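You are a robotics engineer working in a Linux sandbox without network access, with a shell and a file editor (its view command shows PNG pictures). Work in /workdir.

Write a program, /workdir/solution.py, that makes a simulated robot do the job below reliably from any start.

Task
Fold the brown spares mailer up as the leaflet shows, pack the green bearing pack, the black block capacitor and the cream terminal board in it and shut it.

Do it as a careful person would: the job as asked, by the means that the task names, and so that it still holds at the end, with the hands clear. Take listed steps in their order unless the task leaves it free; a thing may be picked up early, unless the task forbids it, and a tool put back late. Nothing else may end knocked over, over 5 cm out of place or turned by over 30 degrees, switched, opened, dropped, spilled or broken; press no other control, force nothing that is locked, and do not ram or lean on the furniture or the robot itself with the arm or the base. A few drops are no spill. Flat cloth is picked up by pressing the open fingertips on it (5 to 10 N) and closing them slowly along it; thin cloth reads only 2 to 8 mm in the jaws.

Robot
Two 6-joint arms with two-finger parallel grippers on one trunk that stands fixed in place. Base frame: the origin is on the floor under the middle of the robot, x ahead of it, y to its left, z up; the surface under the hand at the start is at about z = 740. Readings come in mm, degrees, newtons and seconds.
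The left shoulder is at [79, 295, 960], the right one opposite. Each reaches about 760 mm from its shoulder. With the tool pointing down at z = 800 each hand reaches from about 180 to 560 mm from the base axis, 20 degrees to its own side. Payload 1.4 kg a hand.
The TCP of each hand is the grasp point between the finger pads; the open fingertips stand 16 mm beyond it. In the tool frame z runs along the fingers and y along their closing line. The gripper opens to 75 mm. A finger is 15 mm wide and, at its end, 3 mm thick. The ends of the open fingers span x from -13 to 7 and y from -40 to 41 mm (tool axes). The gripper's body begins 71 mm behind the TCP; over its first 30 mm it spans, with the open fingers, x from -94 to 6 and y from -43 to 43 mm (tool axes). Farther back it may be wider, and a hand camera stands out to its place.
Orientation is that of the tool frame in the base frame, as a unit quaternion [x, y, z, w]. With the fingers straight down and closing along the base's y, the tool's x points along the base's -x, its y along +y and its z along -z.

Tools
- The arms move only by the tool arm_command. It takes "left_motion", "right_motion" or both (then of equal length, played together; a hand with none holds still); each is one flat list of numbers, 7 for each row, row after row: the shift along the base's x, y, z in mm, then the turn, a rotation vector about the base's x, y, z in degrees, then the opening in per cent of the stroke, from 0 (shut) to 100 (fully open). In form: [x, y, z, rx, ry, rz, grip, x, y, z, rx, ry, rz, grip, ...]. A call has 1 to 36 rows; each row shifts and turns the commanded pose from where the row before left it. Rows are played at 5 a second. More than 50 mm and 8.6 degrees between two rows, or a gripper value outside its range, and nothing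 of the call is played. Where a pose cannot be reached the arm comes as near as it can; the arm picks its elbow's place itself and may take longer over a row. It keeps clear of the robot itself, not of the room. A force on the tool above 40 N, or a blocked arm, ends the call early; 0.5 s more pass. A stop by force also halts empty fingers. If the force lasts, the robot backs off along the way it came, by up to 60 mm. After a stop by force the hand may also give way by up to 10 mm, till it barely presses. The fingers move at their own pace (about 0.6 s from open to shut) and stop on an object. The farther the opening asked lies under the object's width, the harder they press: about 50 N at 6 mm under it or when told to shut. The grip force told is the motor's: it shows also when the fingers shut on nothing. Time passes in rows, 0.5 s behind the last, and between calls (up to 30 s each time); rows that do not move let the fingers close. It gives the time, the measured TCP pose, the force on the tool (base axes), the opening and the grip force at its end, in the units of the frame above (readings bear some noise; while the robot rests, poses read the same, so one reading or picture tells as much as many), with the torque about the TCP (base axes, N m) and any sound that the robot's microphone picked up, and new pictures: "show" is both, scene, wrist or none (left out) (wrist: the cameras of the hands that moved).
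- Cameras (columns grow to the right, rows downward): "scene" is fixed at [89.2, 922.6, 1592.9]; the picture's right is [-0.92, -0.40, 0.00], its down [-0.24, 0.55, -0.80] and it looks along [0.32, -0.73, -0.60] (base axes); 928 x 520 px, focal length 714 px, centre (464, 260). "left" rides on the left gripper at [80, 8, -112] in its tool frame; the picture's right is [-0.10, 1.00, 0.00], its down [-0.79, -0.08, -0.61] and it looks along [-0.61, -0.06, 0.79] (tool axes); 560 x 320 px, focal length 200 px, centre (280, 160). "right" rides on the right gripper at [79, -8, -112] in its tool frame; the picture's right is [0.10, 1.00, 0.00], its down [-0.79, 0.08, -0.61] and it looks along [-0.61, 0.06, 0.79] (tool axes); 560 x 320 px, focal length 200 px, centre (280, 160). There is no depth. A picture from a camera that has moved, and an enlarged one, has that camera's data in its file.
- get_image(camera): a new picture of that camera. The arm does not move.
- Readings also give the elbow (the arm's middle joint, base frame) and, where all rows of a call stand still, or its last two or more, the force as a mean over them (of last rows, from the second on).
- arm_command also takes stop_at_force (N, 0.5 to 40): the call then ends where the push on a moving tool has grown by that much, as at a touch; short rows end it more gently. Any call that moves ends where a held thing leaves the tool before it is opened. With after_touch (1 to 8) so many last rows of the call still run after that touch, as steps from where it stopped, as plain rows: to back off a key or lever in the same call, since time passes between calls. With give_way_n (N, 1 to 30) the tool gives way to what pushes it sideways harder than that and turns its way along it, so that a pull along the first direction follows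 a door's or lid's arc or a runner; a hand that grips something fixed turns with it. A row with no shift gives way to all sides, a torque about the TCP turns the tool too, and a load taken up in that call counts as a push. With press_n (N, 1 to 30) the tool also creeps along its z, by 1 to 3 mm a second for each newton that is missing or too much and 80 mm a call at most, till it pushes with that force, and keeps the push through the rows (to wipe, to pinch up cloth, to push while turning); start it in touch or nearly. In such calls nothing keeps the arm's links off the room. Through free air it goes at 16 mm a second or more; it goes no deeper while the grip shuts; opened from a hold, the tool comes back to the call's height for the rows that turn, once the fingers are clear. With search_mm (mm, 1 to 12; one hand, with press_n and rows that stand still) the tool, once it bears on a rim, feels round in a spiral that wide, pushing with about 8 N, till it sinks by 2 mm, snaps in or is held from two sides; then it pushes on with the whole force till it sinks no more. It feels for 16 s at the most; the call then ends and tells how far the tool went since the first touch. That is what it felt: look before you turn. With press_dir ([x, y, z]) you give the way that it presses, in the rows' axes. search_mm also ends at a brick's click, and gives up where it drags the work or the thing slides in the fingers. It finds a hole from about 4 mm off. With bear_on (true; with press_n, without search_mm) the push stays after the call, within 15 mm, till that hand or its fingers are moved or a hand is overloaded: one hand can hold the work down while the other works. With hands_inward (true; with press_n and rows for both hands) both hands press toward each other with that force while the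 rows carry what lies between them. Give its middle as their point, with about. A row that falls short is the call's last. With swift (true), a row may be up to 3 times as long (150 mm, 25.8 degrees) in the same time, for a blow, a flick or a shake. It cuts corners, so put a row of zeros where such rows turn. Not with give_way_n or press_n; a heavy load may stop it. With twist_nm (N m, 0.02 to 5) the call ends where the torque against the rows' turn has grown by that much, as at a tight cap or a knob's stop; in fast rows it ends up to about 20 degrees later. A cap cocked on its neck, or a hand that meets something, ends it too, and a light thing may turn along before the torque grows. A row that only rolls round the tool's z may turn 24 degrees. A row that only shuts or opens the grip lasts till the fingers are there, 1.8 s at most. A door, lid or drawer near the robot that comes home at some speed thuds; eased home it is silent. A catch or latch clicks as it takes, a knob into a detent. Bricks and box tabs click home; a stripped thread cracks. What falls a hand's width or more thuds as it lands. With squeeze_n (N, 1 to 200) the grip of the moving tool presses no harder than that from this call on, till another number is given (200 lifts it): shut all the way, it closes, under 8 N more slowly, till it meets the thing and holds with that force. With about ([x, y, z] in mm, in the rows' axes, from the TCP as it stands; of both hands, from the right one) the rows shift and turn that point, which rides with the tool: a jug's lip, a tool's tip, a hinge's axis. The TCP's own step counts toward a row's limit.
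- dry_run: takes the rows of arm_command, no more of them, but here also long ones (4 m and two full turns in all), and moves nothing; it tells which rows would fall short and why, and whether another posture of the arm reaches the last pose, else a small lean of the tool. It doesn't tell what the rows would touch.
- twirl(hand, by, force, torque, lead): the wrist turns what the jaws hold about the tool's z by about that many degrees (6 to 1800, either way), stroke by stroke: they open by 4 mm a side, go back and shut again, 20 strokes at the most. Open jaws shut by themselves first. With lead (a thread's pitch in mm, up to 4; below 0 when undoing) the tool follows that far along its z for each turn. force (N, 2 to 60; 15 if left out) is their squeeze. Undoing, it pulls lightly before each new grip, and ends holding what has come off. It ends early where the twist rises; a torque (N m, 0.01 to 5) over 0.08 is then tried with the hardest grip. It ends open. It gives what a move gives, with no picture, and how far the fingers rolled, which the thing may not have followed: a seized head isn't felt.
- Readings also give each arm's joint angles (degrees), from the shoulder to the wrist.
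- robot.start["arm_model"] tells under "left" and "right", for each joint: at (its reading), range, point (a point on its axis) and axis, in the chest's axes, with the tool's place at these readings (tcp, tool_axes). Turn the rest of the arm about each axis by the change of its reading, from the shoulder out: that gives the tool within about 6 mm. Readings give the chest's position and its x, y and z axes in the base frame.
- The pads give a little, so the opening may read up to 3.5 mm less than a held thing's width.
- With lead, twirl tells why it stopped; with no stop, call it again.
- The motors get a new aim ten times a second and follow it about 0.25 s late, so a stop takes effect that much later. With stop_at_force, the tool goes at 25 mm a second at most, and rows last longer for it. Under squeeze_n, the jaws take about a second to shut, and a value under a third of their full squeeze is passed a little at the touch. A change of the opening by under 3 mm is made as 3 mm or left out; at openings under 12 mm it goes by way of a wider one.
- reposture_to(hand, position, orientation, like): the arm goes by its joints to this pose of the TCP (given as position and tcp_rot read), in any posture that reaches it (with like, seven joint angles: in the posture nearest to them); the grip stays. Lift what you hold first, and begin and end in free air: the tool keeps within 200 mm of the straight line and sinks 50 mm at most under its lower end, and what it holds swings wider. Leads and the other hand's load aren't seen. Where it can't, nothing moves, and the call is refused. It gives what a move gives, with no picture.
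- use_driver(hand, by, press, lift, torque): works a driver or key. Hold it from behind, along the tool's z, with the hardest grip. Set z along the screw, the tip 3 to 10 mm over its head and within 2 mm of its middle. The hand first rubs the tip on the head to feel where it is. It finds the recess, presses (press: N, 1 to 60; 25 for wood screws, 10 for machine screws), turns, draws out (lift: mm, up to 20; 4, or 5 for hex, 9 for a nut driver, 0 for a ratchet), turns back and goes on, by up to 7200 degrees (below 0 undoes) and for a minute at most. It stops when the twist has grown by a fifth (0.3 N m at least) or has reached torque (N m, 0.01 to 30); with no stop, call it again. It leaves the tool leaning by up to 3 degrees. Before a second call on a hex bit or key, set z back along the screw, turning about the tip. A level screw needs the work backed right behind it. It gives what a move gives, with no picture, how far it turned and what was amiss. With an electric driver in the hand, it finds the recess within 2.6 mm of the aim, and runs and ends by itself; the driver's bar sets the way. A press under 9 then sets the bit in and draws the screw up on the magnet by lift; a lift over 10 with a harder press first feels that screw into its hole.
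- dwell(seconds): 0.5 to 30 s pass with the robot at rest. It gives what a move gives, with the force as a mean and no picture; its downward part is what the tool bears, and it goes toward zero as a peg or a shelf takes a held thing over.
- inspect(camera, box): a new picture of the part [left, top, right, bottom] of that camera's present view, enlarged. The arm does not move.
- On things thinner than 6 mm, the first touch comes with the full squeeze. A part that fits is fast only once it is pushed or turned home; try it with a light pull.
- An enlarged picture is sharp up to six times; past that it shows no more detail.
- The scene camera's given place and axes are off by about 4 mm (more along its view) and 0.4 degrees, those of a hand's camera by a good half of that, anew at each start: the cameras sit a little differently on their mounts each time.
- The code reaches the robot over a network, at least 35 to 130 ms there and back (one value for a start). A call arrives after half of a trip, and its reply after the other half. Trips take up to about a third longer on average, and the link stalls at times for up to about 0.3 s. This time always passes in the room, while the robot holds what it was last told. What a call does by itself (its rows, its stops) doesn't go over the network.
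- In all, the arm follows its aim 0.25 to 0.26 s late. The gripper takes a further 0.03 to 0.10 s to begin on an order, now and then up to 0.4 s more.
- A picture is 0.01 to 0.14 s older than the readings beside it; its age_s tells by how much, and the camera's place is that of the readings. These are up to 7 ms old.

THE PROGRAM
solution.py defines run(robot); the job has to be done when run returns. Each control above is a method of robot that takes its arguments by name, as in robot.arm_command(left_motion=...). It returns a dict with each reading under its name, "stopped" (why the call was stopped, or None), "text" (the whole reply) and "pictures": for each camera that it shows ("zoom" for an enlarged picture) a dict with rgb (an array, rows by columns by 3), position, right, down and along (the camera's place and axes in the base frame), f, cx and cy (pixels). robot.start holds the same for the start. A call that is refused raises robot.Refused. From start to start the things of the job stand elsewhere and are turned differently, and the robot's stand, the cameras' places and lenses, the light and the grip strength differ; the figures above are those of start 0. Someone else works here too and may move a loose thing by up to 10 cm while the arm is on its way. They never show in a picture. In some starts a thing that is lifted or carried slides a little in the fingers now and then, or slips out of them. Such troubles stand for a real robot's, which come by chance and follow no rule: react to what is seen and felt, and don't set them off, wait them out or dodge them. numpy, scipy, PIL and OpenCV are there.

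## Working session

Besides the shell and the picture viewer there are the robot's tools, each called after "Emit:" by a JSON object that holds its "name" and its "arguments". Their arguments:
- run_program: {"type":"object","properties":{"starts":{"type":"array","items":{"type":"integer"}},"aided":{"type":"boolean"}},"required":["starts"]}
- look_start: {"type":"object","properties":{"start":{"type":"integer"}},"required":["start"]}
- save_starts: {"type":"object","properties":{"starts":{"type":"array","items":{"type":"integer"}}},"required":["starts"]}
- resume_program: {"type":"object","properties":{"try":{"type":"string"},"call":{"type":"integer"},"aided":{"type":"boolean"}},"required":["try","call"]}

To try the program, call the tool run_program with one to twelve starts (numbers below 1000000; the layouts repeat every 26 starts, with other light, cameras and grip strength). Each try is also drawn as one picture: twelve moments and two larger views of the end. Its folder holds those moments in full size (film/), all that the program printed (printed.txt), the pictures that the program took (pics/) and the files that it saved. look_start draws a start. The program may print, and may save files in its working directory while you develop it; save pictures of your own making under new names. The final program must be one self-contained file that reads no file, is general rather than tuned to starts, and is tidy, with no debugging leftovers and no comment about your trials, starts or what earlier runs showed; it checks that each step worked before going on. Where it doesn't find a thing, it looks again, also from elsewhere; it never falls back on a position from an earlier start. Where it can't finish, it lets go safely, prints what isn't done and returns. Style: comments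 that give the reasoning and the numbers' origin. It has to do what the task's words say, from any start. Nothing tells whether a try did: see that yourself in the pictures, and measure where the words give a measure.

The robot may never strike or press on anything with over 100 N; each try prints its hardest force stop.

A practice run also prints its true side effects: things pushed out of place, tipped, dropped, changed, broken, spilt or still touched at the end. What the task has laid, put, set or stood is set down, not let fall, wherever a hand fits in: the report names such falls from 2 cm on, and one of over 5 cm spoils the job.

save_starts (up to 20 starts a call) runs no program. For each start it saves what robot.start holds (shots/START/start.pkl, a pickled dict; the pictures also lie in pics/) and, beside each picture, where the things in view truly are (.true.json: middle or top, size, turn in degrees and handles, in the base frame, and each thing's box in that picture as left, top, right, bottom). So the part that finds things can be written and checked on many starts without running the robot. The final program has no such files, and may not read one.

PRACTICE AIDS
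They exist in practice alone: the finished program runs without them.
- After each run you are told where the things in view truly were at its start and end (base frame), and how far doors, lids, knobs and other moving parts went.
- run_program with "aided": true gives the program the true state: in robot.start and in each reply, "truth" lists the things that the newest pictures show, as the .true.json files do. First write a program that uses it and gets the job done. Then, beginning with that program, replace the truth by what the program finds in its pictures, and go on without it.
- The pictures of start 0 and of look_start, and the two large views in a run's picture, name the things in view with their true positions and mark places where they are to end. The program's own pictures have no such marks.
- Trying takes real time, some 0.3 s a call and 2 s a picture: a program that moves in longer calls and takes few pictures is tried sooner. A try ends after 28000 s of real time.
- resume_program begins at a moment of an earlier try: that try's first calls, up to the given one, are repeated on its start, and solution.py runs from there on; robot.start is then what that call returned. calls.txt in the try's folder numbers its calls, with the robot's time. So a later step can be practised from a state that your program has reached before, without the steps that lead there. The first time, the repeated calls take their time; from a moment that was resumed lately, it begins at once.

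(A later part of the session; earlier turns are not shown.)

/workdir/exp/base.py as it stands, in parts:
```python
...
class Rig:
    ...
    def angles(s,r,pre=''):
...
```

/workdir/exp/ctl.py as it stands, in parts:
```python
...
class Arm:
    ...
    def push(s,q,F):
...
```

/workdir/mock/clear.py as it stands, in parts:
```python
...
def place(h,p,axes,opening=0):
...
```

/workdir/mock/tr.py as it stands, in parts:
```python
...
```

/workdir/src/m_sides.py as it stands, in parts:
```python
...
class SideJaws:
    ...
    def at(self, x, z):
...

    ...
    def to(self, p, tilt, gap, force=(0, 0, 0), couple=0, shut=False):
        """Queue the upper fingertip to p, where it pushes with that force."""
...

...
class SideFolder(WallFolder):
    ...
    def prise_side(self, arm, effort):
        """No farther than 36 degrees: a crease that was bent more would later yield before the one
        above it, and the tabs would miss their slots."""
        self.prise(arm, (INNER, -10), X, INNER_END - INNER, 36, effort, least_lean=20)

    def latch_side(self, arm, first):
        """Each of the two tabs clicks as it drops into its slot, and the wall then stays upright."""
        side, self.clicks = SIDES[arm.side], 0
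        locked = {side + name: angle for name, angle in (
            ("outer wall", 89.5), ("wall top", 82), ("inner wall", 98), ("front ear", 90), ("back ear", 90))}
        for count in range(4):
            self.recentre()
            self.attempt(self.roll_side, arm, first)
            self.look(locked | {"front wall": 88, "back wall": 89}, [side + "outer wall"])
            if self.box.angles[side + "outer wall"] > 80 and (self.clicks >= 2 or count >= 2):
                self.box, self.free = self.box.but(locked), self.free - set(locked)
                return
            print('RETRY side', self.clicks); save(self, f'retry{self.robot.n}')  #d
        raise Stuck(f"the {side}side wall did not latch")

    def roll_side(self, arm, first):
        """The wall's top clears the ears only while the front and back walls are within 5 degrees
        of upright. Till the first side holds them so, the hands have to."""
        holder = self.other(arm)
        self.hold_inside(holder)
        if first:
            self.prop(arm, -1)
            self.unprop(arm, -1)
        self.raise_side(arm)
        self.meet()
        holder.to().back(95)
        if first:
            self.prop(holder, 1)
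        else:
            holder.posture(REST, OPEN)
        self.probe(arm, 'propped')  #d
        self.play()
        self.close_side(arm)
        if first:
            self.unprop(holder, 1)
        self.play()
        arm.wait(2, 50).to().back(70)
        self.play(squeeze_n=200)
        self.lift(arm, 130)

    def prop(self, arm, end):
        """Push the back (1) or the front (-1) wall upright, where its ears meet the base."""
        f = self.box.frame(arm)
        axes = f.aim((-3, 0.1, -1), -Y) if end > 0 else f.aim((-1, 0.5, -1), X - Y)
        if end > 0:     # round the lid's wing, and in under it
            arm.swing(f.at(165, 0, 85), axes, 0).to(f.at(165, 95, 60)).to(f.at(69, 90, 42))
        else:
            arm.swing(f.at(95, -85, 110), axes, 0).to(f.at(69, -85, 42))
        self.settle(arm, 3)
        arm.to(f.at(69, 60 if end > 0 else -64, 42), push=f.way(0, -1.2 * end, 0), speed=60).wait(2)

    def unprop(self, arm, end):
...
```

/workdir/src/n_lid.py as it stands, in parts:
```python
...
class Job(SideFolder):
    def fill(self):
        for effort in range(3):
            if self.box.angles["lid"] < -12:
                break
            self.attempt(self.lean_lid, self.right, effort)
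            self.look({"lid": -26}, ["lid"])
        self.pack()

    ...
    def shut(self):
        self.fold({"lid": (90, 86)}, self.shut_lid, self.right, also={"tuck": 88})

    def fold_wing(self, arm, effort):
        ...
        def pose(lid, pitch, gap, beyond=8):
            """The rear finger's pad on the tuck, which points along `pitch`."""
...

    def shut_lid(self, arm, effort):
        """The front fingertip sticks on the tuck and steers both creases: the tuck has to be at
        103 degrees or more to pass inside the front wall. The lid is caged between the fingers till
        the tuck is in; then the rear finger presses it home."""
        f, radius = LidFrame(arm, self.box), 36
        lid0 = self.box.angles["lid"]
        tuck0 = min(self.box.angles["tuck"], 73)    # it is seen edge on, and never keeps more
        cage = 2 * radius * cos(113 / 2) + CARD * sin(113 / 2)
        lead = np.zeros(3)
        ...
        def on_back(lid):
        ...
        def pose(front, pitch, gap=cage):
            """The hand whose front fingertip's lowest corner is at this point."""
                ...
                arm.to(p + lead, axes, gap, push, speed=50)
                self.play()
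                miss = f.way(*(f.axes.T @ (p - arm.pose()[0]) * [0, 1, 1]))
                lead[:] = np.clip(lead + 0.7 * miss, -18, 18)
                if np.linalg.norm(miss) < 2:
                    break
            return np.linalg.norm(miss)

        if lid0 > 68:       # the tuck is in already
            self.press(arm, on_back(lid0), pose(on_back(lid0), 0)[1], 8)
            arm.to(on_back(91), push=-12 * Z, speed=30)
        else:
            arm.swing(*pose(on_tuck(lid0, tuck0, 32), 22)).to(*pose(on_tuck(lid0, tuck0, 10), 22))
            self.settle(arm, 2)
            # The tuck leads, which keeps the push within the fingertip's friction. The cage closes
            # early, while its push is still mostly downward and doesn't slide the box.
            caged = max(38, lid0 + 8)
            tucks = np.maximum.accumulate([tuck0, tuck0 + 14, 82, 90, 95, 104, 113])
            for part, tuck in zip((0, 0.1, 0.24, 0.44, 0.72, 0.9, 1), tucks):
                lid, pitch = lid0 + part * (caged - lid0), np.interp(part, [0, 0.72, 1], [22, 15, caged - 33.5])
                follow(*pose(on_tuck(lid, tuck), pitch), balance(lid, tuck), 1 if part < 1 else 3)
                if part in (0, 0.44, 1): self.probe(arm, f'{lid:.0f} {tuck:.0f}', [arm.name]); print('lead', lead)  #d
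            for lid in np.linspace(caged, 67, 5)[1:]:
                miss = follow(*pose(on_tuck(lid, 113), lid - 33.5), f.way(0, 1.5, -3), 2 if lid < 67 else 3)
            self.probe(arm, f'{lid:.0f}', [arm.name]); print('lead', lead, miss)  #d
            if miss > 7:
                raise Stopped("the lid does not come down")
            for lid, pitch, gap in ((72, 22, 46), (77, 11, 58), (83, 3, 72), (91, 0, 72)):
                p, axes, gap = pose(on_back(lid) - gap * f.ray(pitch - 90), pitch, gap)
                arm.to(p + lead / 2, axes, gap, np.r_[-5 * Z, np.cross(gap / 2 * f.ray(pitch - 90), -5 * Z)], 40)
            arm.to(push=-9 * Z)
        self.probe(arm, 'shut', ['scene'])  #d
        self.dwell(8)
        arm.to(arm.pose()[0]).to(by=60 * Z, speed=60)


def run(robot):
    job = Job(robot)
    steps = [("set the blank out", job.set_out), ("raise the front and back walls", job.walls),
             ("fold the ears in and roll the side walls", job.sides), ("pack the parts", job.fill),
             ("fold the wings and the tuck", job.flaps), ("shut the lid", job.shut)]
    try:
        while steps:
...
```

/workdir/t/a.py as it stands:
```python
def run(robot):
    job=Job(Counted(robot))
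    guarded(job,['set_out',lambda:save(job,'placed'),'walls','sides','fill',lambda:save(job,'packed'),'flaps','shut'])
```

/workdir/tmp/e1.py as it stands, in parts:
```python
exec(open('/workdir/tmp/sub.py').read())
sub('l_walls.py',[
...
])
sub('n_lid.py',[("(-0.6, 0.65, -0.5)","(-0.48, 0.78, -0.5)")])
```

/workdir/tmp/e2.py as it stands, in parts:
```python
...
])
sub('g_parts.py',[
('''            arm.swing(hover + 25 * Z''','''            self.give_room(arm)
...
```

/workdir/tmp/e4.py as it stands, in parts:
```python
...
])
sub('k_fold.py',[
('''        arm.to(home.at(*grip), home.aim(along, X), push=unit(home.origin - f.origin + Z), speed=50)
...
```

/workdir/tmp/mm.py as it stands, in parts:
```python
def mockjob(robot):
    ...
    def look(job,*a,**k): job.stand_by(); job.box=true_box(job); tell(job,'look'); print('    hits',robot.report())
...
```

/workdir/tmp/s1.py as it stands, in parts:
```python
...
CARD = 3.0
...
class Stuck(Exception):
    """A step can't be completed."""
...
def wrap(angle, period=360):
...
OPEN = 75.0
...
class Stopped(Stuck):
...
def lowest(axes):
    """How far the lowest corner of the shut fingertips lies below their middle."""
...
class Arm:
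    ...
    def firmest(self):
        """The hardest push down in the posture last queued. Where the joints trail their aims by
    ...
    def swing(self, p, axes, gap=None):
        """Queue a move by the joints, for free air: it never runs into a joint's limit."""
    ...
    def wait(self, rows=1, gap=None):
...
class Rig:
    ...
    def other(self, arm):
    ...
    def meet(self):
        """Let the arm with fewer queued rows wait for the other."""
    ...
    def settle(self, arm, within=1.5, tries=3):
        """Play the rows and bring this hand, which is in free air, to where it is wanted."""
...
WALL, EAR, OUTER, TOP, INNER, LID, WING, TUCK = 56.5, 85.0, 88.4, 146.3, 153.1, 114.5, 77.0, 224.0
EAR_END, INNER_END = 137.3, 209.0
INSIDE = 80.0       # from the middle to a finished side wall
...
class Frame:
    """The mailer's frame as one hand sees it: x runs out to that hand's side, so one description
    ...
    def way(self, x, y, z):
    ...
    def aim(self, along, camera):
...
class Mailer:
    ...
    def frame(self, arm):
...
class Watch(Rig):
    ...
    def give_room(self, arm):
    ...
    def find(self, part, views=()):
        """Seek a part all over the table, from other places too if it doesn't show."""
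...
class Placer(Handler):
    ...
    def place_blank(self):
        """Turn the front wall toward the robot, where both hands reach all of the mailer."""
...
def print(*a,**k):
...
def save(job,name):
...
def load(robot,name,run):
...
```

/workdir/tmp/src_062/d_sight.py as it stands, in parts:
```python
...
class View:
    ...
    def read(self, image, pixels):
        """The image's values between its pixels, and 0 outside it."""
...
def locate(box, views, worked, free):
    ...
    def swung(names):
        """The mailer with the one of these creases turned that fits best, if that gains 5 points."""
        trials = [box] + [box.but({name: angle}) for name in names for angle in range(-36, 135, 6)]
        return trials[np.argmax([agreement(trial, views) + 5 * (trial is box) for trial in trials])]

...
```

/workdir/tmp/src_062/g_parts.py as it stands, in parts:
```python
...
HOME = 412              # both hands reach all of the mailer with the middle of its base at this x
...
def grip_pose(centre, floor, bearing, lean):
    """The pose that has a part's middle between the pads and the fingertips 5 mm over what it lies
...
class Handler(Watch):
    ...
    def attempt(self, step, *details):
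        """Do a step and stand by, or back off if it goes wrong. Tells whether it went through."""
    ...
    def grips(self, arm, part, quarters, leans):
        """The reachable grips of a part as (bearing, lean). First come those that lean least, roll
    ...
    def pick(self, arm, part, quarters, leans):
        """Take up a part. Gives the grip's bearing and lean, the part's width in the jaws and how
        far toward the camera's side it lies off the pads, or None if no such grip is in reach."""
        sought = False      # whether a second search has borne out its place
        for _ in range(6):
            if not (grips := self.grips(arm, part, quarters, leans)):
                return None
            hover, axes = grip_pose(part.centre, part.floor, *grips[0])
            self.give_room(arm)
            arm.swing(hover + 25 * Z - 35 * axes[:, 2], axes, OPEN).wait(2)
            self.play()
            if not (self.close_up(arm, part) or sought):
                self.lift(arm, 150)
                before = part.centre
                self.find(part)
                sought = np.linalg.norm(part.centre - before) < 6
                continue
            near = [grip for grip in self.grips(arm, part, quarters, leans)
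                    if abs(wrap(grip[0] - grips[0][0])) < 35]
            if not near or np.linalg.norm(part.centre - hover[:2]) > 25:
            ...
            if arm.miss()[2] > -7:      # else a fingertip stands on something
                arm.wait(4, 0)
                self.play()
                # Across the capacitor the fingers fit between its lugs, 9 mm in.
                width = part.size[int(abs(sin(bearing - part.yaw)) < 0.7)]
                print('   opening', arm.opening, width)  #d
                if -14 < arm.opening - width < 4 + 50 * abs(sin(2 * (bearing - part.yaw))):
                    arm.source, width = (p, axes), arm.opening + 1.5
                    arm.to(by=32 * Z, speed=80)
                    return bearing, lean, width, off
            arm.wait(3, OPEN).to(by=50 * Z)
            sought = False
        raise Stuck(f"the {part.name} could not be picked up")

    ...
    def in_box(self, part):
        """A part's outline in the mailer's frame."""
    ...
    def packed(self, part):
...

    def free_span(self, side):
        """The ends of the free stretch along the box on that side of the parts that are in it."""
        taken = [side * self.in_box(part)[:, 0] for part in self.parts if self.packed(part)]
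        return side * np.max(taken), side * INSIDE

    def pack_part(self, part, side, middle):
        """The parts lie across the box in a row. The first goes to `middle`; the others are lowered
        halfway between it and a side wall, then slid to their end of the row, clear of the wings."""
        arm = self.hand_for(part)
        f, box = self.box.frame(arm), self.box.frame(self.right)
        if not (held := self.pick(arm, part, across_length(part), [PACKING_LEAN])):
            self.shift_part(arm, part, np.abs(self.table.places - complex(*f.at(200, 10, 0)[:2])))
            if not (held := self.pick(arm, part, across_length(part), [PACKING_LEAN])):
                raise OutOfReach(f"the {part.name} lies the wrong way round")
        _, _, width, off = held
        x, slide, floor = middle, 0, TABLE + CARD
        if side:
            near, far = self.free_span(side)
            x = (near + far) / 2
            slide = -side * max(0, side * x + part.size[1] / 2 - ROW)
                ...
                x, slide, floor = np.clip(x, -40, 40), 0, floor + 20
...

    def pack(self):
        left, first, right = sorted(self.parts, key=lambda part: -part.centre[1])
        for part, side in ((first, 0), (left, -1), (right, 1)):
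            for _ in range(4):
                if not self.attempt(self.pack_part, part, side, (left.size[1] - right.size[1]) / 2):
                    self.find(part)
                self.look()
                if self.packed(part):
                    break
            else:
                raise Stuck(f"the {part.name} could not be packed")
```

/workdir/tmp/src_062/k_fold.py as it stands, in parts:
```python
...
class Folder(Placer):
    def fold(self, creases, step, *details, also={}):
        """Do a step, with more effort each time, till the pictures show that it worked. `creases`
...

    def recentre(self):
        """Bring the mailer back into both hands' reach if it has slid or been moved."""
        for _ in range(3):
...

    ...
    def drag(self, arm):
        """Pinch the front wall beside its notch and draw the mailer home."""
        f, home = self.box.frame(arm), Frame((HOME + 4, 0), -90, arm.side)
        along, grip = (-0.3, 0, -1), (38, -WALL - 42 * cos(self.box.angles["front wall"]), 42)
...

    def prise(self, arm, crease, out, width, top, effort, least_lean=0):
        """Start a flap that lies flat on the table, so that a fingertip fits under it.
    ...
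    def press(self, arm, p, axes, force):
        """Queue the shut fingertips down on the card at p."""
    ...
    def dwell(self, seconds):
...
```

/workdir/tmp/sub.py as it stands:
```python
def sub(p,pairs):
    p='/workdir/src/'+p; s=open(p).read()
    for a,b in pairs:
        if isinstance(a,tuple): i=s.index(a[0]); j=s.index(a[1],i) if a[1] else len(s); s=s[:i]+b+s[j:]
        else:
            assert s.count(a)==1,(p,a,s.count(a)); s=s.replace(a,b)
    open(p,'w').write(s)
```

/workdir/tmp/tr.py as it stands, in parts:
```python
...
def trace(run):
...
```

```bash
cd /workdir; python3 tmp/tr.py 062_start4 374 379 | cut -c1-200;  python3 tmp/tr.py 062_start8 441 446 | cut -c1-200; python3 tmp/tr.py 062_start8 461 465 | cut -c1-200; python3 - <<'EOF'
import pickle
def recs(r):
    f=open(f'/workdir/runs/{r}/trace.pkl','rb')
    while 1:
        try: yield pickle.load(f)
        except EOFError: return
for r,ns in(('062_start4',(377,378)),('062_start8',(444,445,464))):
    for n,k,kw,rep in recs(r):
        if n in ns: print(r,n,rep['left_grip_force'],rep['text'][:330].replace('\n',' | '))
EOF
grep -c "left the tool" runs/05[56]_start*/log.txt runs/062_start*/log.txt | tr '\n' ' '; grep -c Dropped runs/05[56]_start*/log.txt | tr '\n' ' '
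```

```text
374 l 1 p [363.2 427.8 787.9] F [ 0.7 -0.9 -3.6] q [-22.6  20.1 128.9  11.4  87.3 -12.3] gap 75.0 
375 l 1 p [359.7 425.7 788.7] F [ 3.8  1.9 -2.6] q [-22.5  19.5 129.5  11.6  87.2 -12.3] gap 75.0 
376 l 3 p [359.7 425.7 760.6] F [ 0.5 -0.3  4.5] q [-22.6  24.6 131.1   4.9  87.1 -12.4] gap 75.0 
377 l 4 p [361.5 426.2 760.7] F [-0.6 -0.7  4.4] q [-22.6  24.6 131.1   4.4  86.9 -12.5] gap 49.3 
378 l 28 p [364.1 423.9 796.1] F [-0.5  1.   0.6] q [-22.1  18.6 128.6  13.2  86.5 -14.1] gap 0.0 stopped in row 5 (left hand): the held thing left 
379 l 24 p [422.5  33.  837.3] F [-7.9  5.3 -0.4] q [ 34.4  38.7  84.8  44.8  72.2 -59.1] gap 0.0 
379 r 24 p [ 298.4 -370.1 1051.5] F [ 2.6 -1.1  2.5] q [-19.2 -10.4  97.1  76.9  76.7 -37.3] gap 75.0 
441 l 1 p [517.7 401.7 792.7] F [ 6.6  1.  -1.8] q [-12.2  42.2  91.   24.7  95.5  17.6] gap 75.0 
442 l 3 p [519.5 402.2 767.8] F [ 0.  -0.4  4.1] q [-12.2  45.3  92.   20.4  95.5  17.5] gap 75.0 
443 l 1 p [518.7 403.3 765.2] F [ 1.  -0.1  2.6] q [-12.4  45.3  92.7  19.4  95.5  17.4] gap 75.0 
444 l 4 p [519.1 403.7 765.2] F [-2.1 -1.8  2.8] q [-12.4  45.3  92.7  19.2  95.4  17.4] gap 49.4 
445 l 33 p [509.6 311.5 797.2] F [ 0.4 -0.2  0.8] q [ -0.7  45.5  82.4  41.9  82.  -42.6] gap 0.0 stopped in row 16 (left hand): the held thing left
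446 l 18 p [465.2  45.1 843.2] F [-9.4  5.6 -0.9] q [ 29.8  45.1  72.3  54.3  69.  -78.2] gap 0.0 
446 r 18 p [ 300.6 -372.9 1040.6] F [ 0.2 -0.4  0.6] q [-19.9  -8.4  97.8  76.5  76.2 -37.8] gap 75.0 
461 l 2 p [505.1 338.6 793.1] F [-8.4 -0.4  0.8] q [ -6.   38.2  98.   22.1  81.6 -21.5] gap 74.5 
462 l 3 p [504.  338.9 765.9] F [0.5 0.8 3. ] q [ -6.1  41.5  99.6  17.5  81.6 -21.4] gap 74.5 
463 l 4 p [506.  338.8 766. ] F [1.8 0.8 4.2] q [ -6.1  41.5  99.7  16.8  81.6 -21.4] gap 49.2 
464 l 27 p [503.6 336.6 799.1] F [-0.3 -0.4  0. ] q [ -5.6  37.7  97.1  24.5  81.6 -23.4] gap 0.0 stopped in row 5 (left hand): the held thing left 
465 l 23 p [461.9  47.3 844.3] F [-8.7  5.6 -0.2] q [ 29.8  43.8  74.3  53.4  68.9 -78.6] gap 0.0 
465 r 23 p [ 304.3 -376.4 1048.8] F [ 2.5 -1.3  2.5] q [-19.5 -10.3  97.9  74.5  77.9 -36.2] gap 75.0 
062_start4 377 60.3 t: 755.3 | left_position: [361.5, 426.2, 760.7] | left_tcp_rot: [-0.083, 0.981, 0.026, 0.173] | left_wrist_force: [-0.6, -0.7, 4.4] | left_mean force: [-0.36, -1.81, 4.12] | left_torque: [0.15, 0.09, 0.09] | left_finger_gap: 49.3 | left_grip_force: 60.3 | left_joint angles: [-22.6, 24.6, 0.0, 131.1, 4.4, 86.9, -12.5] | left_elbow: [179.9, 350.0, 
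062_start4 378 40.7 t: 757.5 | left_position: [364.1, 423.9, 796.1] | left_tcp_rot: [-0.063, 0.983, 0.025, 0.172] | left_wrist_force: [-0.5, 1.0, 0.6] | left_torque: [-0.01, 0.01, 0.01] | left_finger_gap: 0.0 | left_grip_force: 40.7 | left_joint angles: [-22.1, 18.6, 0.0, 128.6, 13.2, 86.5, -14.1] | left_elbow: [156.0, 339.0, 1209.9] | right_position: [298.5, -370.4
062_start8 444 57.5 t: 859.0 | left_position: [519.1, 403.7, 765.2] | left_tcp_rot: [-0.261, 0.944, 0.038, 0.199] | left_wrist_force: [-2.1, -1.8, 2.8] | left_mean force: [-1.17, -1.31, 3.56] | left_torque: [0.09, 0.12, 0.1] | left_finger_gap: 49.4 | left_grip_force: 57.5 | left_joint angles: [-12.4, 45.3, 0.0, 92.7, 19.2, 95.4, 17.4] | left_elbow: [263.1, 345.0, 11
062_start8 445 39.7 t: 863.5 | left_position: [509.6, 311.5, 797.2] | left_tcp_rot: [0.361, 0.926, -0.032, 0.108] | left_wrist_force: [0.4, -0.2, 0.8] | left_torque: [0.01, -0.01, 0.01] | left_finger_gap: 0.0 | left_grip_force: 39.7 | left_joint angles: [-0.7, 45.5, 0.0, 82.4, 41.9, 82.0, -42.6] | left_elbow: [267.9, 302.7, 1145.1] | right_position: [300.3, -373.8, 
062_start8 464 40.5 t: 888.3 | left_position: [503.6, 336.6, 799.1] | left_tcp_rot: [0.164, 0.967, -0.024, 0.191] | left_wrist_force: [-0.3, -0.4, 0.0] | left_torque: [0.02, 0.01, -0.02] | left_finger_gap: 0.0 | left_grip_force: 40.5 | left_joint angles: [-5.6, 37.7, 0.0, 97.1, 24.5, 81.6, -23.4] | left_elbow: [240.1, 318.0, 1169.0] | right_position: [304.3, -376.7,
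runs/055_start0/log.txt:0 runs/055_start11/log.txt:0 runs/055_start18/log.txt:0 runs/055_start3/log.txt:2 runs/055_start5/log.txt:0 runs/055_start9/log.txt:2 runs/056_start0/log.txt:0 runs/056_start1/log.txt:0 runs/056_start11/log.txt:3 runs/056_start12/log.txt:1 runs/056_start15/log.txt:1 runs/056_start18/log.txt:1 runs/056_start2/log.txt:0 runs/056_start22/log.txt:1 runs/056_start4/log.txt:0 runs/056_start5/log.txt:1 runs/056_start6/log.txt:0 runs/056_start8/log.txt:0 runs/062_start1/log.txt:0 runs/062_start11/log.txt:0 runs/062_start12/log.txt:1 runs/062_start15/log.txt:0 runs/062_start18/log.txt:0 runs/062_start2/log.txt:0 runs/062_start22/log.txt:0 runs/062_start3/log.txt:0 runs/062_start4/log.txt:2 runs/062_start6/log.txt:0 runs/062_start7/log.txt:0 runs/062_start8/log.txt:2 runs/055_start0/log.txt:0 runs/055_start11/log.txt:0 runs/055_start18/log.txt:0 runs/055_start3/log.txt:0 runs/055_start5/log.txt:0 runs/055_start9/log.txt:0 runs/056_start0/log.txt:0 runs/056_start1/log.txt:0 runs/056_start11/log.txt:0 runs/056_start12/log.txt:0 runs/056_start15/log.txt:0 runs/056_start18/log.txt:0 runs/056_start2/log.txt:0 runs/056_start22/log.txt:0 runs/056_start4/log.txt:0 runs/056_start5/log.txt:1 runs/056_start6/log.txt:0 runs/056_start8/log.txt:0 
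```

```bash
cd /workdir; grep -B4 Dropped runs/056_start5/log.txt | cut -c1-150; ls runs/062_start8/z4[3-7]*.jpg runs/062_start4/z3[6-9]*.jpg | tr '\n' ' '; for f in runs/05[56]_start* runs/062_start*; do grep -h "opening" $f/log.txt | awk '{printf "%s ", $2}' ; done
```

```text
      err [ 1.9 -0.3] 0.0
   grip miss [-0.2  0.6 -1. ] lean 10
   opening 55.1 56.0
  !! 36 stopped in row 6 (right hand): the held thing left the tool; the commanded pose is now the measured one
TROUBLE Dropped('a part slipped from the fingers')
runs/062_start4/z360.jpg runs/062_start4/z364.jpg runs/062_start4/z366.jpg runs/062_start4/z372.jpg runs/062_start4/z390.jpg runs/062_start4/z392.jpg runs/062_start8/z437.jpg runs/062_start8/z439.jpg runs/062_start8/z458.jpg runs/062_start8/z460.jpg runs/062_start8/z478.jpg 41.0 55.1 49.4 40.5 55.2 49.5 49.3 33.0 55.1 35.1 46.0 49.4 35.4 55.4 33.1 55.1 49.5 49.3 46.1 55.1 33.0 49.4 40.5 35.2 49.2 46.0 49.2 55.0 0.0 49.5 35.2 40.5 49.4 33.5 35.1 37.1 49.3 55.4 49.1 35.0 49.4 46.2 46.2 49.6 55.2 55.2 55.1 55.1 49.4 46.4 55.1 55.0 46.2 55.1 40.9 46.4 46.2 46.2 33.1 46.4 33.5 0.0 49.4 46.0 40.5 35.2 49.2 46.0 49.2 55.0 49.4 35.1 40.4 49.4 46.0 55.2 49.6 33.0 35.1 40.2 40.2 50.0 40.6 49.7 49.3 49.1 46.0 49.5 49.5 49.5 49.5 35.2 49.4 46.4 49.5 33.0 55.2 46.2 49.3 49.3 55.2 55.0 46.1 35.2 46.2 55.3 40.5 40.3 33.2 46.2 46.4 33.1 46.4 49.4 49.4 49.4 49.2 
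```

```bash
cd /workdir; python3 - <<'EOF'
exec(open('/workdir/tmp/sub.py').read())
sub('d_sight.py',[("""for name in names for angle in range(-36, 135, 6)]""","""for name in names
                          for angle in range(-36, 91 if name == "lid" else 135, 6)]""")])
sub('k_fold.py',[
("""            self.recentre()
            self.attempt(step, *details, effort)""","""            self.recentre(effort)
            self.attempt(step, *details, effort)"""),
(('''    def recentre(self):''','''            else:
                return'''),'''    def recentre(self, effort):
        """Bring the mailer back into both hands' reach if it has slid or been moved. After a
        failed try it has to lie twice as near its place."""
        for count in range(3):
            (x, y), angles = self.box.centre, self.box.angles
            slack = 0.5 if effort and not count else 1
            straight = abs(y) < 34 * slack and abs(wrap(self.box.yaw + 90)) < 9 * slack
            if angles["back wall"] < 10 and not (straight and abs(x - self.goal.real) < 25):
                self.place_blank()
            elif angles["back wall"] > 60 > angles["front wall"] and x < HOME - 8:
                self.attempt(self.tow, self.left)
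            elif angles["front wall"] > 60 and angles["lid"] < 10 and not (straight and abs(x - HOME - 6) < 16 * slack):
                self.attempt(self.drag, self.left if y > 0 else self.right)
'''),
("Frame((HOME + 4, 0), -90, arm.side)","Frame((HOME + 2, 0), -90, arm.side)"),
])
sub('m_sides.py',[
(('''        """No farther than 36 degrees''','''    def latch_side'''),'''        """No farther than 36 degrees, and less under a harder grip, which carries it farther: a crease
        that was bent more would later yield before the one above it, and the tabs would miss their slots."""
        self.prise(arm, (INNER, -10), X, INNER_END - INNER, 36 - 2 * min(effort, 2), effort, least_lean=20)

'''),
("""            self.recentre()
            self.attempt(self.roll_side, arm, first)
""","""            if self.box.angles[side + "outer wall"] < 25 and self.box.angles[side + "inner wall"] < 7 + count:
                self.fold({side + "inner wall": (11, 7.5)}, self.prise_side, arm)
            self.recentre(count)
            self.attempt(self.roll_side, arm, first)
"""),
("""        if first:
            self.prop(arm, -1)
            self.unprop(arm, -1)
""","""        for end in (1, -1)[self.box.angles["back wall"] > 64:] if first else ():
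            self.prop(arm, end)
            self.unprop(arm, end)
"""),
("""            arm.swing(f.at(165, 0, 85), axes, 0).to(f.at(165, 95, 60)).to(f.at(69, 90, 42))
""","""            y = WALL + 22 + 42 / np.tan(np.radians(np.clip(self.box.angles["back wall"], 35, 75)))
            arm.swing(f.at(165, 0, 85), axes, 0).to(f.at(165, y + 5, 60)).to(f.at(69, y, 42))
"""),
])
sub('n_lid.py',[
("""            self.attempt(self.lean_lid, self.right, effort)
""","""            self.recentre(effort)
            self.attempt(self.lean_lid, self.right, effort)
"""),
("""        self.fold({"lid": (90, 86)}, self.shut_lid, self.right, also={"tuck": 88})
""",'''        """The fingers feel whether the lid is home, and the pictures show whether it stays so."""
        for effort in range(5):
            self.recentre(effort)
            pressed = self.attempt(self.shut_lid, self.right)
            self.look({"lid": 90, "tuck": 88}, ["lid"])
            if pressed and self.box.angles["lid"] > 85:
                return
            print('RETRY lid'); save(self, f'retry{self.robot.n}')  #d
        raise Stuck("the lid did not stay shut")
'''),
("    def shut_lid(self, arm, effort):",'''    def back_up(self, arm):
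        """Stand the fingertips on the table against the back wall, so the box can't slide that way."""
        f = self.box.frame(arm)
        axes = f.aim((-1.6, -0.08, -1), -Y)
        p = f.at(15, WALL + CARD / 2 + 5, 0) + lowest(axes) * Z
        arm.swing(p + f.way(130, 20, 110), axes, 0).to(p + f.way(20, 20, 40)).to(p + f.way(0, 12, 6))
        self.settle(arm, 2)
        arm.to(p + f.way(0, -2, 4), speed=25).wait(1).to(p, push=-min(12, arm.firmest()) * Z)

    def shut_lid(self, arm):'''),
("""        if lid0 > 68:       # the tuck is in already
            self.press(arm, on_back(lid0), pose(on_back(lid0), 0)[1], 8)
            arm.to(on_back(91), push=-12 * Z, speed=30)
        else:
""","""        if lid0 > 68:       # the tuck is in already
            self.press(arm, on_back(lid0), pose(on_back(lid0), 0)[1], 8)
            arm.to(on_back(91), push=-12 * Z, speed=30)
        else:
            if lid0 > 10:   # then the push on the tuck is level enough to slide the box
                self.back_up(self.other(arm))
                self.meet()
"""),
("            if miss > 7:","            if miss > 13:"),
("""        self.dwell(8)
        arm.to(arm.pose()[0]).to(by=60 * Z, speed=60)
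""","""        self.dwell(8)
        p, axes = arm.pose()
        rear = p + axes[:, 1] * np.sign(axes[:, 1] @ f.way(0, 1, 0)) * arm.opening / 2 - lowest(axes) * Z
        print('ajar %.1f' % (rear - on_back(91))[2])  #d
        if (rear - on_back(91))[2] > 5:
            raise Stopped("the lid is not home")
        arm.to(p).to(by=60 * Z, speed=60)
        if self.other(arm).push.any():
            self.other(arm).to().to(by=f.way(-40, 20, 40)).to(by=90 * Z)
"""),
])
sub('g_parts.py',[
("""            hover, axes = grip_pose(part.centre, part.floor, *grips[0])
            self.give_room(arm)
            arm.swing(hover + 25 * Z - 35 * axes[:, 2], axes, OPEN).wait(2)
""","""            hover, axes = grip_pose(part.centre, part.floor, *grips[0])
            boxed = self.packed(part) and self.box.angles["front wall"] > 60
            self.give_room(arm)
            arm.swing(hover + (25 + 35 * boxed) * Z - 35 * axes[:, 2], axes, OPEN).wait(2)
"""),
("""                    arm.to(by=32 * Z, speed=80)
""","""                    arm.to(by=(32 + 42 * boxed) * Z, speed=80)
                    if boxed:
                        arm.to(self.box.frame(arm).at(170, -12, 82))
"""),
("""            arm.wait(3, OPEN).to(by=50 * Z)
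""","""            arm.wait(3, OPEN).to(by=(50 + 25 * boxed) * Z)
"""),
("""    def free_span(self, side):
        \"\"\"The ends of the free stretch along the box on that side of the parts that are in it.\"\"\"
        taken = [side * self.in_box(part)[:, 0] for part in self.parts if self.packed(part)]
        return side * np.max(taken), side * INSIDE

    def pack_part(self, part, side, middle):""","""    def pack_part(self, part, side, middle):"""),
("""            near, far = self.free_span(side)
""","""            taken = [side * self.in_box(other)[:, 0] for other in self.parts if other is not part and self.packed(other)]
            near, far = side * np.max(taken), side * INSIDE
"""),
(("""    def pack(self):""",None),'''    def pack(self):
        """A part that slipped is picked up again, from the table or, if that can be done, from the box."""
        left, first, right = sorted(self.parts, key=lambda part: -part.centre[1])
        for part, side in ((first, 0), (left, -1), (right, 1)):
            was_in = False
            for _ in range(7):
                if not (laid := self.attempt(self.pack_part, part, side, (left.size[1] - right.size[1]) / 2)):
                    self.find(part)
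                self.look()
                if self.packed(part) and (laid or was_in):
                    break
                was_in = self.packed(part)
            else:
                raise Stuck(f"the {part.name} could not be packed")
'''),
])
EOF
cat > t/m1.py <<'EOF'
def run(robot):
    job=mockjob(robot); robot.trace=None
    job.attempt(job.lean_lid,job.right,0); job.look(); print(robot.near())
EOF
cat t/mock.py t/m1.py > tmp/mm.py; ./mk.sh tmp/mm.py "blank=(418,-2,-88),edge=300,rigid=True,angles={'right lid wing':19}" | cut -c1-450
cat > t/m1.py <<'EOF'
def run(robot):
    job=mockjob(robot); robot.trace=None
    job.attempt(job.shut_lid,job.right); job.look(); print(robot.near())
EOF
cat t/mock.py t/m1.py > tmp/mm.py; ./mk.sh tmp/mm.py "blank=(418,-2,-88),edge=300,rigid=True,angles={'right lid wing':93,'left lid wing':93,'tuck':62,'lid':45},items=[('a',(128,50,20),(418,-2,-86))]" | cut -c1-450
```

```text
[flat f39] c2 t8 box(418,-2,-88,tilt0) BW89 FW90 LBE89 LFE90 LIW94 LOW90 LWT86 lid-54 RBE89 RFE90 RIW94 RLW19 ROW90 RWT86
      r tip [ 63.5 114.  105. ] miss [-1.5 -1.2  0.9] F [-0.2  1.2 -1.9] dq [ 0.1 -0.1  0.   0.1 -0.3  0.2] gap -1.0
    hits base/Ltip 17, lid/Rtip 2, Rfinger/Rlid wing 2, Rlid wing/Rtip 1
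[look] c4 t18 box(418,-2,-88,tilt0) lid-23
    hits base/Ltip 18, lid/Rtip 2, Rfinger/Rlid wing 1
Lfinger/tuck 13@23, Lbody/tuck 16@23, Lbody/lid 17@26, Lfinger/lid 14@26, Lbody/Llid wing 18@27, front wall/Lfinger 9@33, Lbody/Lwall top 18@33, Lbody/Linner wall 17@33, Lbody/Lfront ear 22@33, Rfinger/Rlid wing -0@33, lid/Rfinger 21@33, front wall/Lbody 12@40
wall 7 s, film 70
[47 62 f56] c5 t13 box(418,-2,-88,tilt0) BW89 FW90 LBE90 LFE90 LIW94 LLW93 LOW90 LWT86 lid48 RBE89 RFE90 RIW94 RLW93 ROW90 RWT86 tuck64
      r tip [  4.  -38.4 132.4] miss [-0.7  0.   0.5] F [ 0.1 -0.2  0.4] dq [ 0.1 -0.  -0.1 -0.   0.   0. ] gap 42.2
    hits back wall/Ltip 1, Ltip/table 12
lead [0.  0.  0.4]
[51 90 f62] c8 t15 box(418,-2,-88,tilt2) lid55 tuck87
      r tip [  4.1 -30.1 111.8] miss [-0.8 -4.4 -2.4] F [-0.2  2.3 -1.5] dq [ 0.2  0.1  0.1  0.4 -0.5  0.2] gap 42.5
    hits back wall/Lfinger 2, Ltip/table 12, lid/Rtip 2, Rtip/tuck 2
lead [-3.9 -0.1 -1.9]
[55 113 f73] c13 t19 box(422,-8,-82,tilt7) lid66 tuck101
      r tip [ 14.3 -17.5  97.7] miss [-10.6  -6.5   0.6] F [-1.4  3.  -1.4] dq [ 0.7 -0.1  0.  -0.4 -2.   0.4] gap 42.4
    hits back wall/Lfinger 4, back wall/Ltip 8, Ltip/table 14, lid/Rtip 3, Rtip/tuck 6
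lead [-6.5 -0.2  0.1]
[67 f85] c19 t23 box(422,-8,-82,tilt0) lid70
      r tip [ 11.8 -30.   79.2] miss [-8.4  6.4  8.6] F [-0.9  2.3 -3. ] dq [-0.  -0.3 -0.5 -1.6 -0.4 -0.3] gap 42.5
    hits back wall/Lfinger 1, back wall/Ltip 2, Ltip/table 19, lid/Rtip 3, Rtip/tuck 3
lead [5.9 0.2 8.6] 1.8213900674165877
[shut f97] c20 t25 box(422,-8,-82,tilt0) lid93 tuck86
      r tip [ 11.3 -48.1  59.7] miss [-7.9 -1.   6.2] F [-0.5 -0.9 -6.7] dq [ 0.3 -0.6 -0.4 -0.1 -1.3  0.5] gap 72.0
    hits Ltip/table 11, lid/Rtip 7
ajar -1.7
[look] c22 t40 box(422,-8,-82,tilt0) lid91 tuck89
    hits Ltip/table 11, lid/Rtip 12
base/Lfinger 11@42, Lfinger/lid 1@58, Lbody/lid 2@58, Lbody/Llid wing 5@58, Lfinger/Llid wing 5@58, Lbody/Louter wall 3@58, Lbody/Lwall top 7@58, Lfinger/Lwall top 8@58, Rfinger/tuck 17@60, Lbody/table 10@61, Lfinger/table 13@61, lid/Rfinger 16@61, back wall/Lfinger -0@62, Lback ear/Lfinger 2@62, Lfinger/Louter wall 2@62, back wall/Lbody 1@62, Lback ear/Lbody 3@62, Lbody/Linner wall 6@62, Lfinger/Linner wall 6@62, base/Lbody 19@68
wall 18 s, film 131
```

```bash
cd /workdir; python3 - <<'EOF'
exec(open('/workdir/tmp/sub.py').read())
sub('n_lid.py',[("caged = max(38, lid0 + 8)","caged = np.clip(lid0 + 14, 38, 61)")])
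EOF
./mk.sh tmp/mm.py "blank=(418,-2,-88),edge=300,rigid=True,angles={'right lid wing':93,'left lid wing':93,'tuck':62,'lid':45},items=[('a',(128,50,20),(418,-2,-86))]" | grep "^\[\|ajar" | cut -c1-150
cat > t/m1.py <<'EOF'
def run(robot):
    job=mockjob(robot); robot.trace=None
    job.attempt(job.roll_side,job.left,True); job.look(); print(robot.near())
EOF
cat t/mock.py t/m1.py > tmp/mm.py; ./mk.sh tmp/mm.py "blank=(418,-2,-88),edge=300,angles={'left lid wing':19,'back wall':55,'front wall':80,'left inner wall':11,'right inner wall':11,'left back ear':86,'left front ear':86,'right back ear':86,'right front ear':86}" | cut -c1-250
./b.sh t/a.py
```

```text
[47 62 f56] c5 t13 box(418,-2,-88,tilt0) BW89 FW90 LBE90 LFE90 LIW94 LLW93 LOW90 LWT86 lid48 RBE89 RFE90 RIW94 RLW93 ROW90 RWT86 tuck64
[53 90 f64] c8 t15 box(419,-2,-88,tilt2) lid58 tuck85
[61 113 f77] c13 t19 box(420,-2,-88,tilt1) lid70 tuck90
[67 f95] c22 t26 box(420,-2,-87,tilt0) lid73 tuck86
[shut f107] c23 t28 box(421,-2,-87,tilt0) lid87 tuck48
ajar 6.2
[look] c27 t46 box(421,-2,-87,tilt0) lid50 tuck59
  File "solution.py", line 1250, in attempt
    self.stand_by()
    ^^^^^^^^^^^^^^
  File "solution.py", line 2065, in roll_side
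    else:
    
TypeError: slice indices must be integers or None or have an __index__ method

wall 0 s, film 14
```

```bash
cd /workdir; python3 - <<'EOF'
exec(open('/workdir/tmp/sub.py').read())
sub('n_lid.py',[("caged = np.clip(lid0 + 14, 38, 61)","caged = max(38, lid0 + 8)")])
sub('m_sides.py',[("""        for end in (1, -1)[self.box.angles["back wall"] > 64:] if first else ():
            self.prop(arm, end)
            self.unprop(arm, end)
""","""        for end, leans in ((1, self.box.angles["back wall"] < 64), (-1, True)):
            if first and leans:
                self.prop(arm, end)
                self.unprop(arm, end)
""")])
EOF
cat t/mock.py t/m1.py > tmp/mm.py; ./mk.sh tmp/mm.py "blank=(418,-2,-88),edge=300,angles={'left lid wing':19,'back wall':55,'front wall':80,'left inner wall':11,'right inner wall':11,'left back ear':86,'left front ear':86,'right back ear':86,'right front ear':86}" | cut -c1-250 | grep -v "tip \["; ./b.sh t/a.py
```

```text
felt 0.3
[under f102] c7 t23 box(418,-2,-88,tilt0) BW52 FW80 LBE86 LFE86 LIW14 LLW19 LOW3 LWT3 RBE86 RFE86 RIW11
    hits back wall/Ltip 3, base/Rtip 28, front wall/Ltip 4, Linner wall/Ltip 1, Ltip/table 4
[propped f160] c10 t35 box(410,1,-95,tilt0) BW73 LBE88 LFE88 LIW48 LOW85 LWT51
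    hits back wall/Rtip 3, base/Rtip 17, Linner wall/Ltip 5, Louter wall/Ltip 2, Rbody/Rlid wing 2, Rfinger/Rlid wing 1
[rolled f171] c11 t38 box(410,1,-95,tilt0) LBE93 LFE93 LIW111 LOW91 LWT41
    hits back wall/Rtip 3, Linner wall/Ltip 16, Louter wall/Ltip 17, Rbody/Rlid wing 3
[pinched f178] c12 t39 box(410,1,-95,tilt0) LFE92 LIW117 LWT38
    hits Linner wall/Ltip 19, Louter wall/Ltip 24, Ltip/Lwall top 4, Rbody/Rlid wing 1
[down -7 f182] c13 t40 box(410,1,-95,tilt0) BW75 LWT43 RLW-2
    hits Linner wall/Ltip 32, Louter wall/Ltip 24, Rbody/Rlid wing 1
[down -14 f185] c14 t41 box(410,1,-95,tilt0) LBE92 LWT46 lid-2
    hits Linner wall/Ltip 33, Louter wall/Ltip 25, Ltip/Lwall top 3, Rbody/Rlid wing 1
[down -21 f188] c15 t42 box(410,1,-95,tilt0) LBE90 LFE90 LIW119 LWT49 RLW-3
    hits Linner wall/Ltip 32, Louter wall/Ltip 22, Ltip/Lwall top 11, Rbody/Rlid wing 1
[look] c18 t49 box(408,3,-94,tilt0) BW52 LBE86 LFE86 LIW72 LOW53 LWT28 RLW-0
    hits Linner wall/Ltip 38, Louter wall/Ltip 49, Ltip/Lwall top 11, Rbody/Rlid wing 2
Lbody/Llid wing 7@38, Lfinger/lid 18@38, Lfinger/Llid wing 1@39, lid/Rbody 18@45, back wall/Lfinger 12@46, Lback ear/Lfinger 12@46, front wall/Lfinger 14@69, front wall/Rbody 4@70, front wall/Rfinger 5@70, Lbody/table 11@94, Lfinger/table 13@94, Rbod
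wall 19 s, film 219
```

Emit:
{"name": "run_program", "arguments": {"starts": [3,10,13,14,16,17,19,20,21,23,24,25], "aided": true}}

```text
start 3: the program ran to its end; ended at 921 s after 426 calls; force stops 1, the hardest at 40 N; side effects: none; picture: runs/066_start3/film.png
truly, at the start (base frame, mm): brown spares mailer middle [348.0, -19.0, 742.0], turned 146.0 degrees; green bearing pack middle [305.0, 221.0, 749.0], turned 139.0 degrees; brown spares mailer inside top [346.0, -22.0, 743.0], turned 146.0 degrees; black block capacitor middle [423.0, 243.0, 750.0], turned -169.0 degrees; cream terminal board middle [347.0, -373.0, 751.0], turned -84.0 degrees; brown spares mailer right front ear middle [303.0, 112.0, 742.0], turned to -0.0 degrees (shut 90.0, open 0.0); brown spares mailer right outer wall middle [250.0, 46.0, 742.0], turned to -0.0 degrees (shut 90.0, open 0.0); brown spares mailer right wall top middle [223.0, 64.0, 742.0], turned to -0.0 degrees (shut 90.0, open 0.0); brown spares mailer right inner wall middle [197.0, 82.0, 742.0], turned to -0.0 degrees (shut 90.0, open 0.0); brown spares mailer front wall middle [395.0, 52.0, 742.0], turned to -0.0 degrees (shut 90.0, open 0.0); brown spares mailer back wall middle [300.0, -90.0, 742.0], turned to -0.1 degrees (shut 90.0, open 0.0); brown spares mailer lid middle [254.0, -160.0, 742.0], turned to -0.0 degrees (shut 90.0, open 0.0); brown spares mailer left lid wing middle [335.0, -215.0, 742.0], turned to -0.0 degrees (shut 90.0, open 0.0); brown spares mailer left back ear middle [393.0, -150.0, 742.0], turned to -0.0 degrees (shut 90.0, open 0.0); brown spares mailer tuck flap middle [210.0, -227.0, 742.0], turned to 0.0 degrees (shut 90.0, open 0.0); brown spares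 mailer right lid wing middle [172.0, -106.0, 742.0], turned to -0.0 degrees (shut 90.0, open 0.0)
truly, at the end (base frame, mm): brown spares mailer middle [414.0, -2.0, 741.0], turned -89.0 degrees; green bearing pack middle [411.0, 37.0, 752.0], turned 91.0 degrees; brown spares mailer inside top [418.0, -2.0, 743.0], turned -89.0 degrees; black block capacitor middle [412.0, -9.0, 753.0], turned 1.0 degrees; brown spares mailer left wall top middle [412.0, 83.0, 800.0], turned to 81.7 degrees (shut 90.0, open 0.0); brown spares mailer right wall top middle [416.0, -88.0, 800.0], turned to 82.3 degrees (shut 90.0, open 0.0); brown spares mailer left front ear middle [380.0, 82.0, 770.0], turned to 89.5 degrees (shut 90.0, open 0.0); brown spares mailer right front ear middle [384.0, -88.0, 770.0], turned to 89.5 degrees (shut 90.0, open 0.0); brown spares mailer left outer wall middle [412.0, 86.0, 771.0], turned to 89.6 degrees (shut 90.0, open 0.0); brown spares mailer left lid wing middle [413.0, 73.0, 776.0], turned to 94.1 degrees (shut 90.0, open 0.0); brown spares mailer right outer wall middle [416.0, -91.0, 771.0], turned to 89.6 degrees (shut 90.0, open 0.0); brown spares mailer left inner wall middle [412.0, 79.0, 772.0], turned to 97.5 degrees (shut 90.0, open 0.0); brown spares mailer right lid wing middle [416.0, -78.0, 776.0], turned to 93.1 degrees (shut 90.0, open 0.0); brown spares mailer right inner wall middle [416.0, -84.0, 772.0], turned to 96.9 degrees (shut 90.0, open 0.0); brown spares mailer left back ear middle [443.0, 84.0, 769.0], turned to 89.5 degrees (shut 90.0, open 0.0); brown spares mailer right back ear middle [447.0, -87.0, 769.0], turned to 89.5 degrees (shut 90.0, open 0.0)
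truly, parts that move: brown spares mailer right front ear turns from 90 (shut) to 0 (open) degrees: -0 at the start, -27.9 to 157.5 on the way, 89.5 at the end; brown spares mailer right outer wall turns from 90 (shut) to 0 (open) degrees: -0 at the start, -0.1 to 90.5 on the way, 89.6 at the end; brown spares mailer right wall top turns from 90 (shut) to 0 (open) degrees: -0 at the start, -0 to 88.9 on the way, 82.3 at the end; brown spares mailer right inner wall turns from 90 (shut) to 0 (open) degrees: -0 at the start, -0 to 101.7 on the way, 96.9 at the end; brown spares mailer front wall turns from 90 (shut) to 0 (open) degrees: -0 at the start, -0 to 147 on the way, 89.2 at the end; brown spares mailer back wall turns from 90 (shut) to 0 (open) degrees: -0.1 at the start, -0.1 to 134.8 on the way, 91.3 at the end; brown spares mailer lid turns from 90 (shut) to 0 (open) degrees: -0 at the start, -44.8 to 91.2 on the way, 91.2 at the end; brown spares mailer left lid wing turns from 90 (shut) to 0 (open) degrees: -0 at the start, -0 to 159.4 on the way, 94.1 at the end

start 10: the program ran to its end; ended at 878 s after 420 calls; force stops 1, the hardest at 40 N; side effects: none; picture: runs/066_start10/film.png
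truly, at the start (base frame, mm): brown spares mailer middle [477.0, 99.0, 742.0], turned -27.0 degrees; green bearing pack middle [406.0, 392.0, 749.0], turned -137.0 degrees; brown spares mailer inside top [478.0, 103.0, 743.0], turned -27.0 degrees; black block capacitor middle [385.0, 309.0, 750.0], turned 103.0 degrees; cream terminal board middle [509.0, -210.0, 751.0], turned -132.0 degrees; brown spares mailer left inner wall middle [315.0, 182.0, 742.0], turned to -0.0 degrees (shut 90.0, open 0.0); brown spares mailer left front ear middle [340.0, 74.0, 742.0], turned to -0.0 degrees (shut 90.0, open 0.0); brown spares mailer left back ear middle [417.0, 224.0, 742.0], turned to -0.0 degrees (shut 90.0, open 0.0); brown spares mailer left wall top middle [343.0, 167.0, 742.0], turned to -0.0 degrees (shut 90.0, open 0.0); brown spares mailer left lid wing middle [466.0, 296.0, 742.0], turned to -0.0 degrees (shut 90.0, open 0.0); brown spares mailer left outer wall middle [372.0, 153.0, 742.0], turned to -0.0 degrees (shut 90.0, open 0.0); brown spares mailer front wall middle [438.0, 24.0, 742.0], turned to -0.0 degrees (shut 90.0, open 0.0); brown spares mailer back wall middle [515.0, 176.0, 742.0], turned to -0.1 degrees (shut 90.0, open 0.0); brown spares mailer lid middle [553.0, 250.0, 742.0], turned to -0.0 degrees (shut 90.0, open 0.0); brown spares mailer right front ear middle [536.0, -25.0, 742.0], turned to -0.0 degrees (shut 90.0, open 0.0); brown spares mailer tuck flap middle [590.0, 322.0, 742.0], turned to 0.0 degrees (shut 90.0, open 0.0)
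truly, at the end (base frame, mm): brown spares mailer middle [424.0, -16.0, 741.0], turned -86.0 degrees; brown spares mailer inside top [428.0, -15.0, 743.0], turned -86.0 degrees; cream terminal board middle [426.0, -60.0, 754.0], turned 2.0 degrees; brown spares mailer right wall top middle [429.0, -101.0, 800.0], turned to 82.1 degrees (shut 90.0, open 0.0); brown spares mailer left wall top middle [418.0, 69.0, 800.0], turned to 81.8 degrees (shut 90.0, open 0.0); brown spares mailer right front ear middle [397.0, -103.0, 770.0], turned to 89.5 degrees (shut 90.0, open 0.0); brown spares mailer left front ear middle [386.0, 67.0, 770.0], turned to 89.5 degrees (shut 90.0, open 0.0); brown spares mailer right outer wall middle [430.0, -104.0, 771.0], turned to 89.6 degrees (shut 90.0, open 0.0); brown spares mailer right lid wing middle [429.0, -91.0, 776.0], turned to 94.3 degrees (shut 90.0, open 0.0); brown spares mailer right inner wall middle [429.0, -97.0, 772.0], turned to 97.2 degrees (shut 90.0, open 0.0); brown spares mailer left outer wall middle [418.0, 73.0, 771.0], turned to 89.6 degrees (shut 90.0, open 0.0); brown spares mailer left lid wing middle [419.0, 60.0, 776.0], turned to 92.9 degrees (shut 90.0, open 0.0); brown spares mailer left inner wall middle [418.0, 65.0, 772.0], turned to 97.4 degrees (shut 90.0, open 0.0); brown spares mailer right back ear middle [460.0, -99.0, 769.0], turned to 89.5 degrees (shut 90.0, open 0.0); brown spares mailer lid middle [424.0, -16.0, 797.0], turned to 91.1 degrees (shut 90.0, open 0.0); brown spares mailer front wall middle [367.0, -20.0, 770.0], turned to 89.1 degrees (shut 90.0, open 0.0)
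truly, parts that move: brown spares mailer left inner wall turns from 90 (shut) to 0 (open) degrees: -0 at the start, -0.2 to 110.2 on the way, 97.4 at the end; brown spares mailer left front ear turns from 90 (shut) to 0 (open) degrees: -0 at the start, -29.3 to 149.2 on the way, 89.5 at the end; brown spares mailer left back ear turns from 90 (shut) to 0 (open) degrees: -0 at the start, -1.7 to 145.9 on the way, 89.5 at the end; brown spares mailer left wall top turns from 90 (shut) to 0 (open) degrees: -0 at the start, -0 to 98.7 on the way, 81.8 at the end; brown spares mailer left lid wing turns from 90 (shut) to 0 (open) degrees: -0 at the start, -0.1 to 157.4 on the way, 92.9 at the end; brown spares mailer left outer wall turns from 90 (shut) to 0 (open) degrees: -0 at the start, -0.1 to 90.5 on the way, 89.6 at the end; brown spares mailer front wall turns from 90 (shut) to 0 (open) degrees: -0 at the start, -0.1 to 147.3 on the way, 89.1 at the end; brown spares mailer back wall turns from 90 (shut) to 0 (open) degrees: -0.1 at the start, -0.1 to 135.3 on the way, 91.3 at the end

start 13: the program ran to its end; ended at 971 s after 436 calls; force stops 1, the hardest at 40 N; side effects: none; picture: runs/066_start13/film.png
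truly, at the start (base frame, mm): brown spares mailer middle [408.0, 33.0, 742.0], turned -70.0 degrees; green bearing pack middle [488.0, 294.0, 749.0], turned -94.0 degrees; brown spares mailer inside top [411.0, 34.0, 743.0], turned -70.0 degrees; black block capacitor middle [391.0, 344.0, 750.0], turned -33.0 degrees; cream terminal board middle [475.0, -297.0, 751.0], turned 77.0 degrees; brown spares mailer left inner wall middle [344.0, 203.0, 742.0], turned to -0.0 degrees (shut 90.0, open 0.0); brown spares mailer left wall top middle [355.0, 173.0, 742.0], turned to -0.0 degrees (shut 90.0, open 0.0); brown spares mailer left outer wall middle [367.0, 143.0, 742.0], turned to -0.0 degrees (shut 90.0, open 0.0); brown spares mailer left front ear middle [291.0, 106.0, 742.0], turned to -0.0 degrees (shut 90.0, open 0.0); brown spares mailer left back ear middle [448.0, 165.0, 742.0], turned to -0.0 degrees (shut 90.0, open 0.0); brown spares mailer front wall middle [328.0, 3.0, 742.0], turned to -0.0 degrees (shut 90.0, open 0.0); brown spares mailer right front ear middle [367.0, -100.0, 742.0], turned to -0.0 degrees (shut 90.0, open 0.0); brown spares mailer left lid wing middle [533.0, 184.0, 742.0], turned to -0.0 degrees (shut 90.0, open 0.0); brown spares mailer back wall middle [488.0, 63.0, 742.0], turned to -0.1 degrees (shut 90.0, open 0.0); brown spares mailer right outer wall middle [449.0, -77.0, 742.0], turned to -0.0 degrees (shut 90.0, open 0.0); brown spares mailer right wall top middle [460.0, -108.0, 742.0], turned to -0.0 degrees (shut 90.0, open 0.0)
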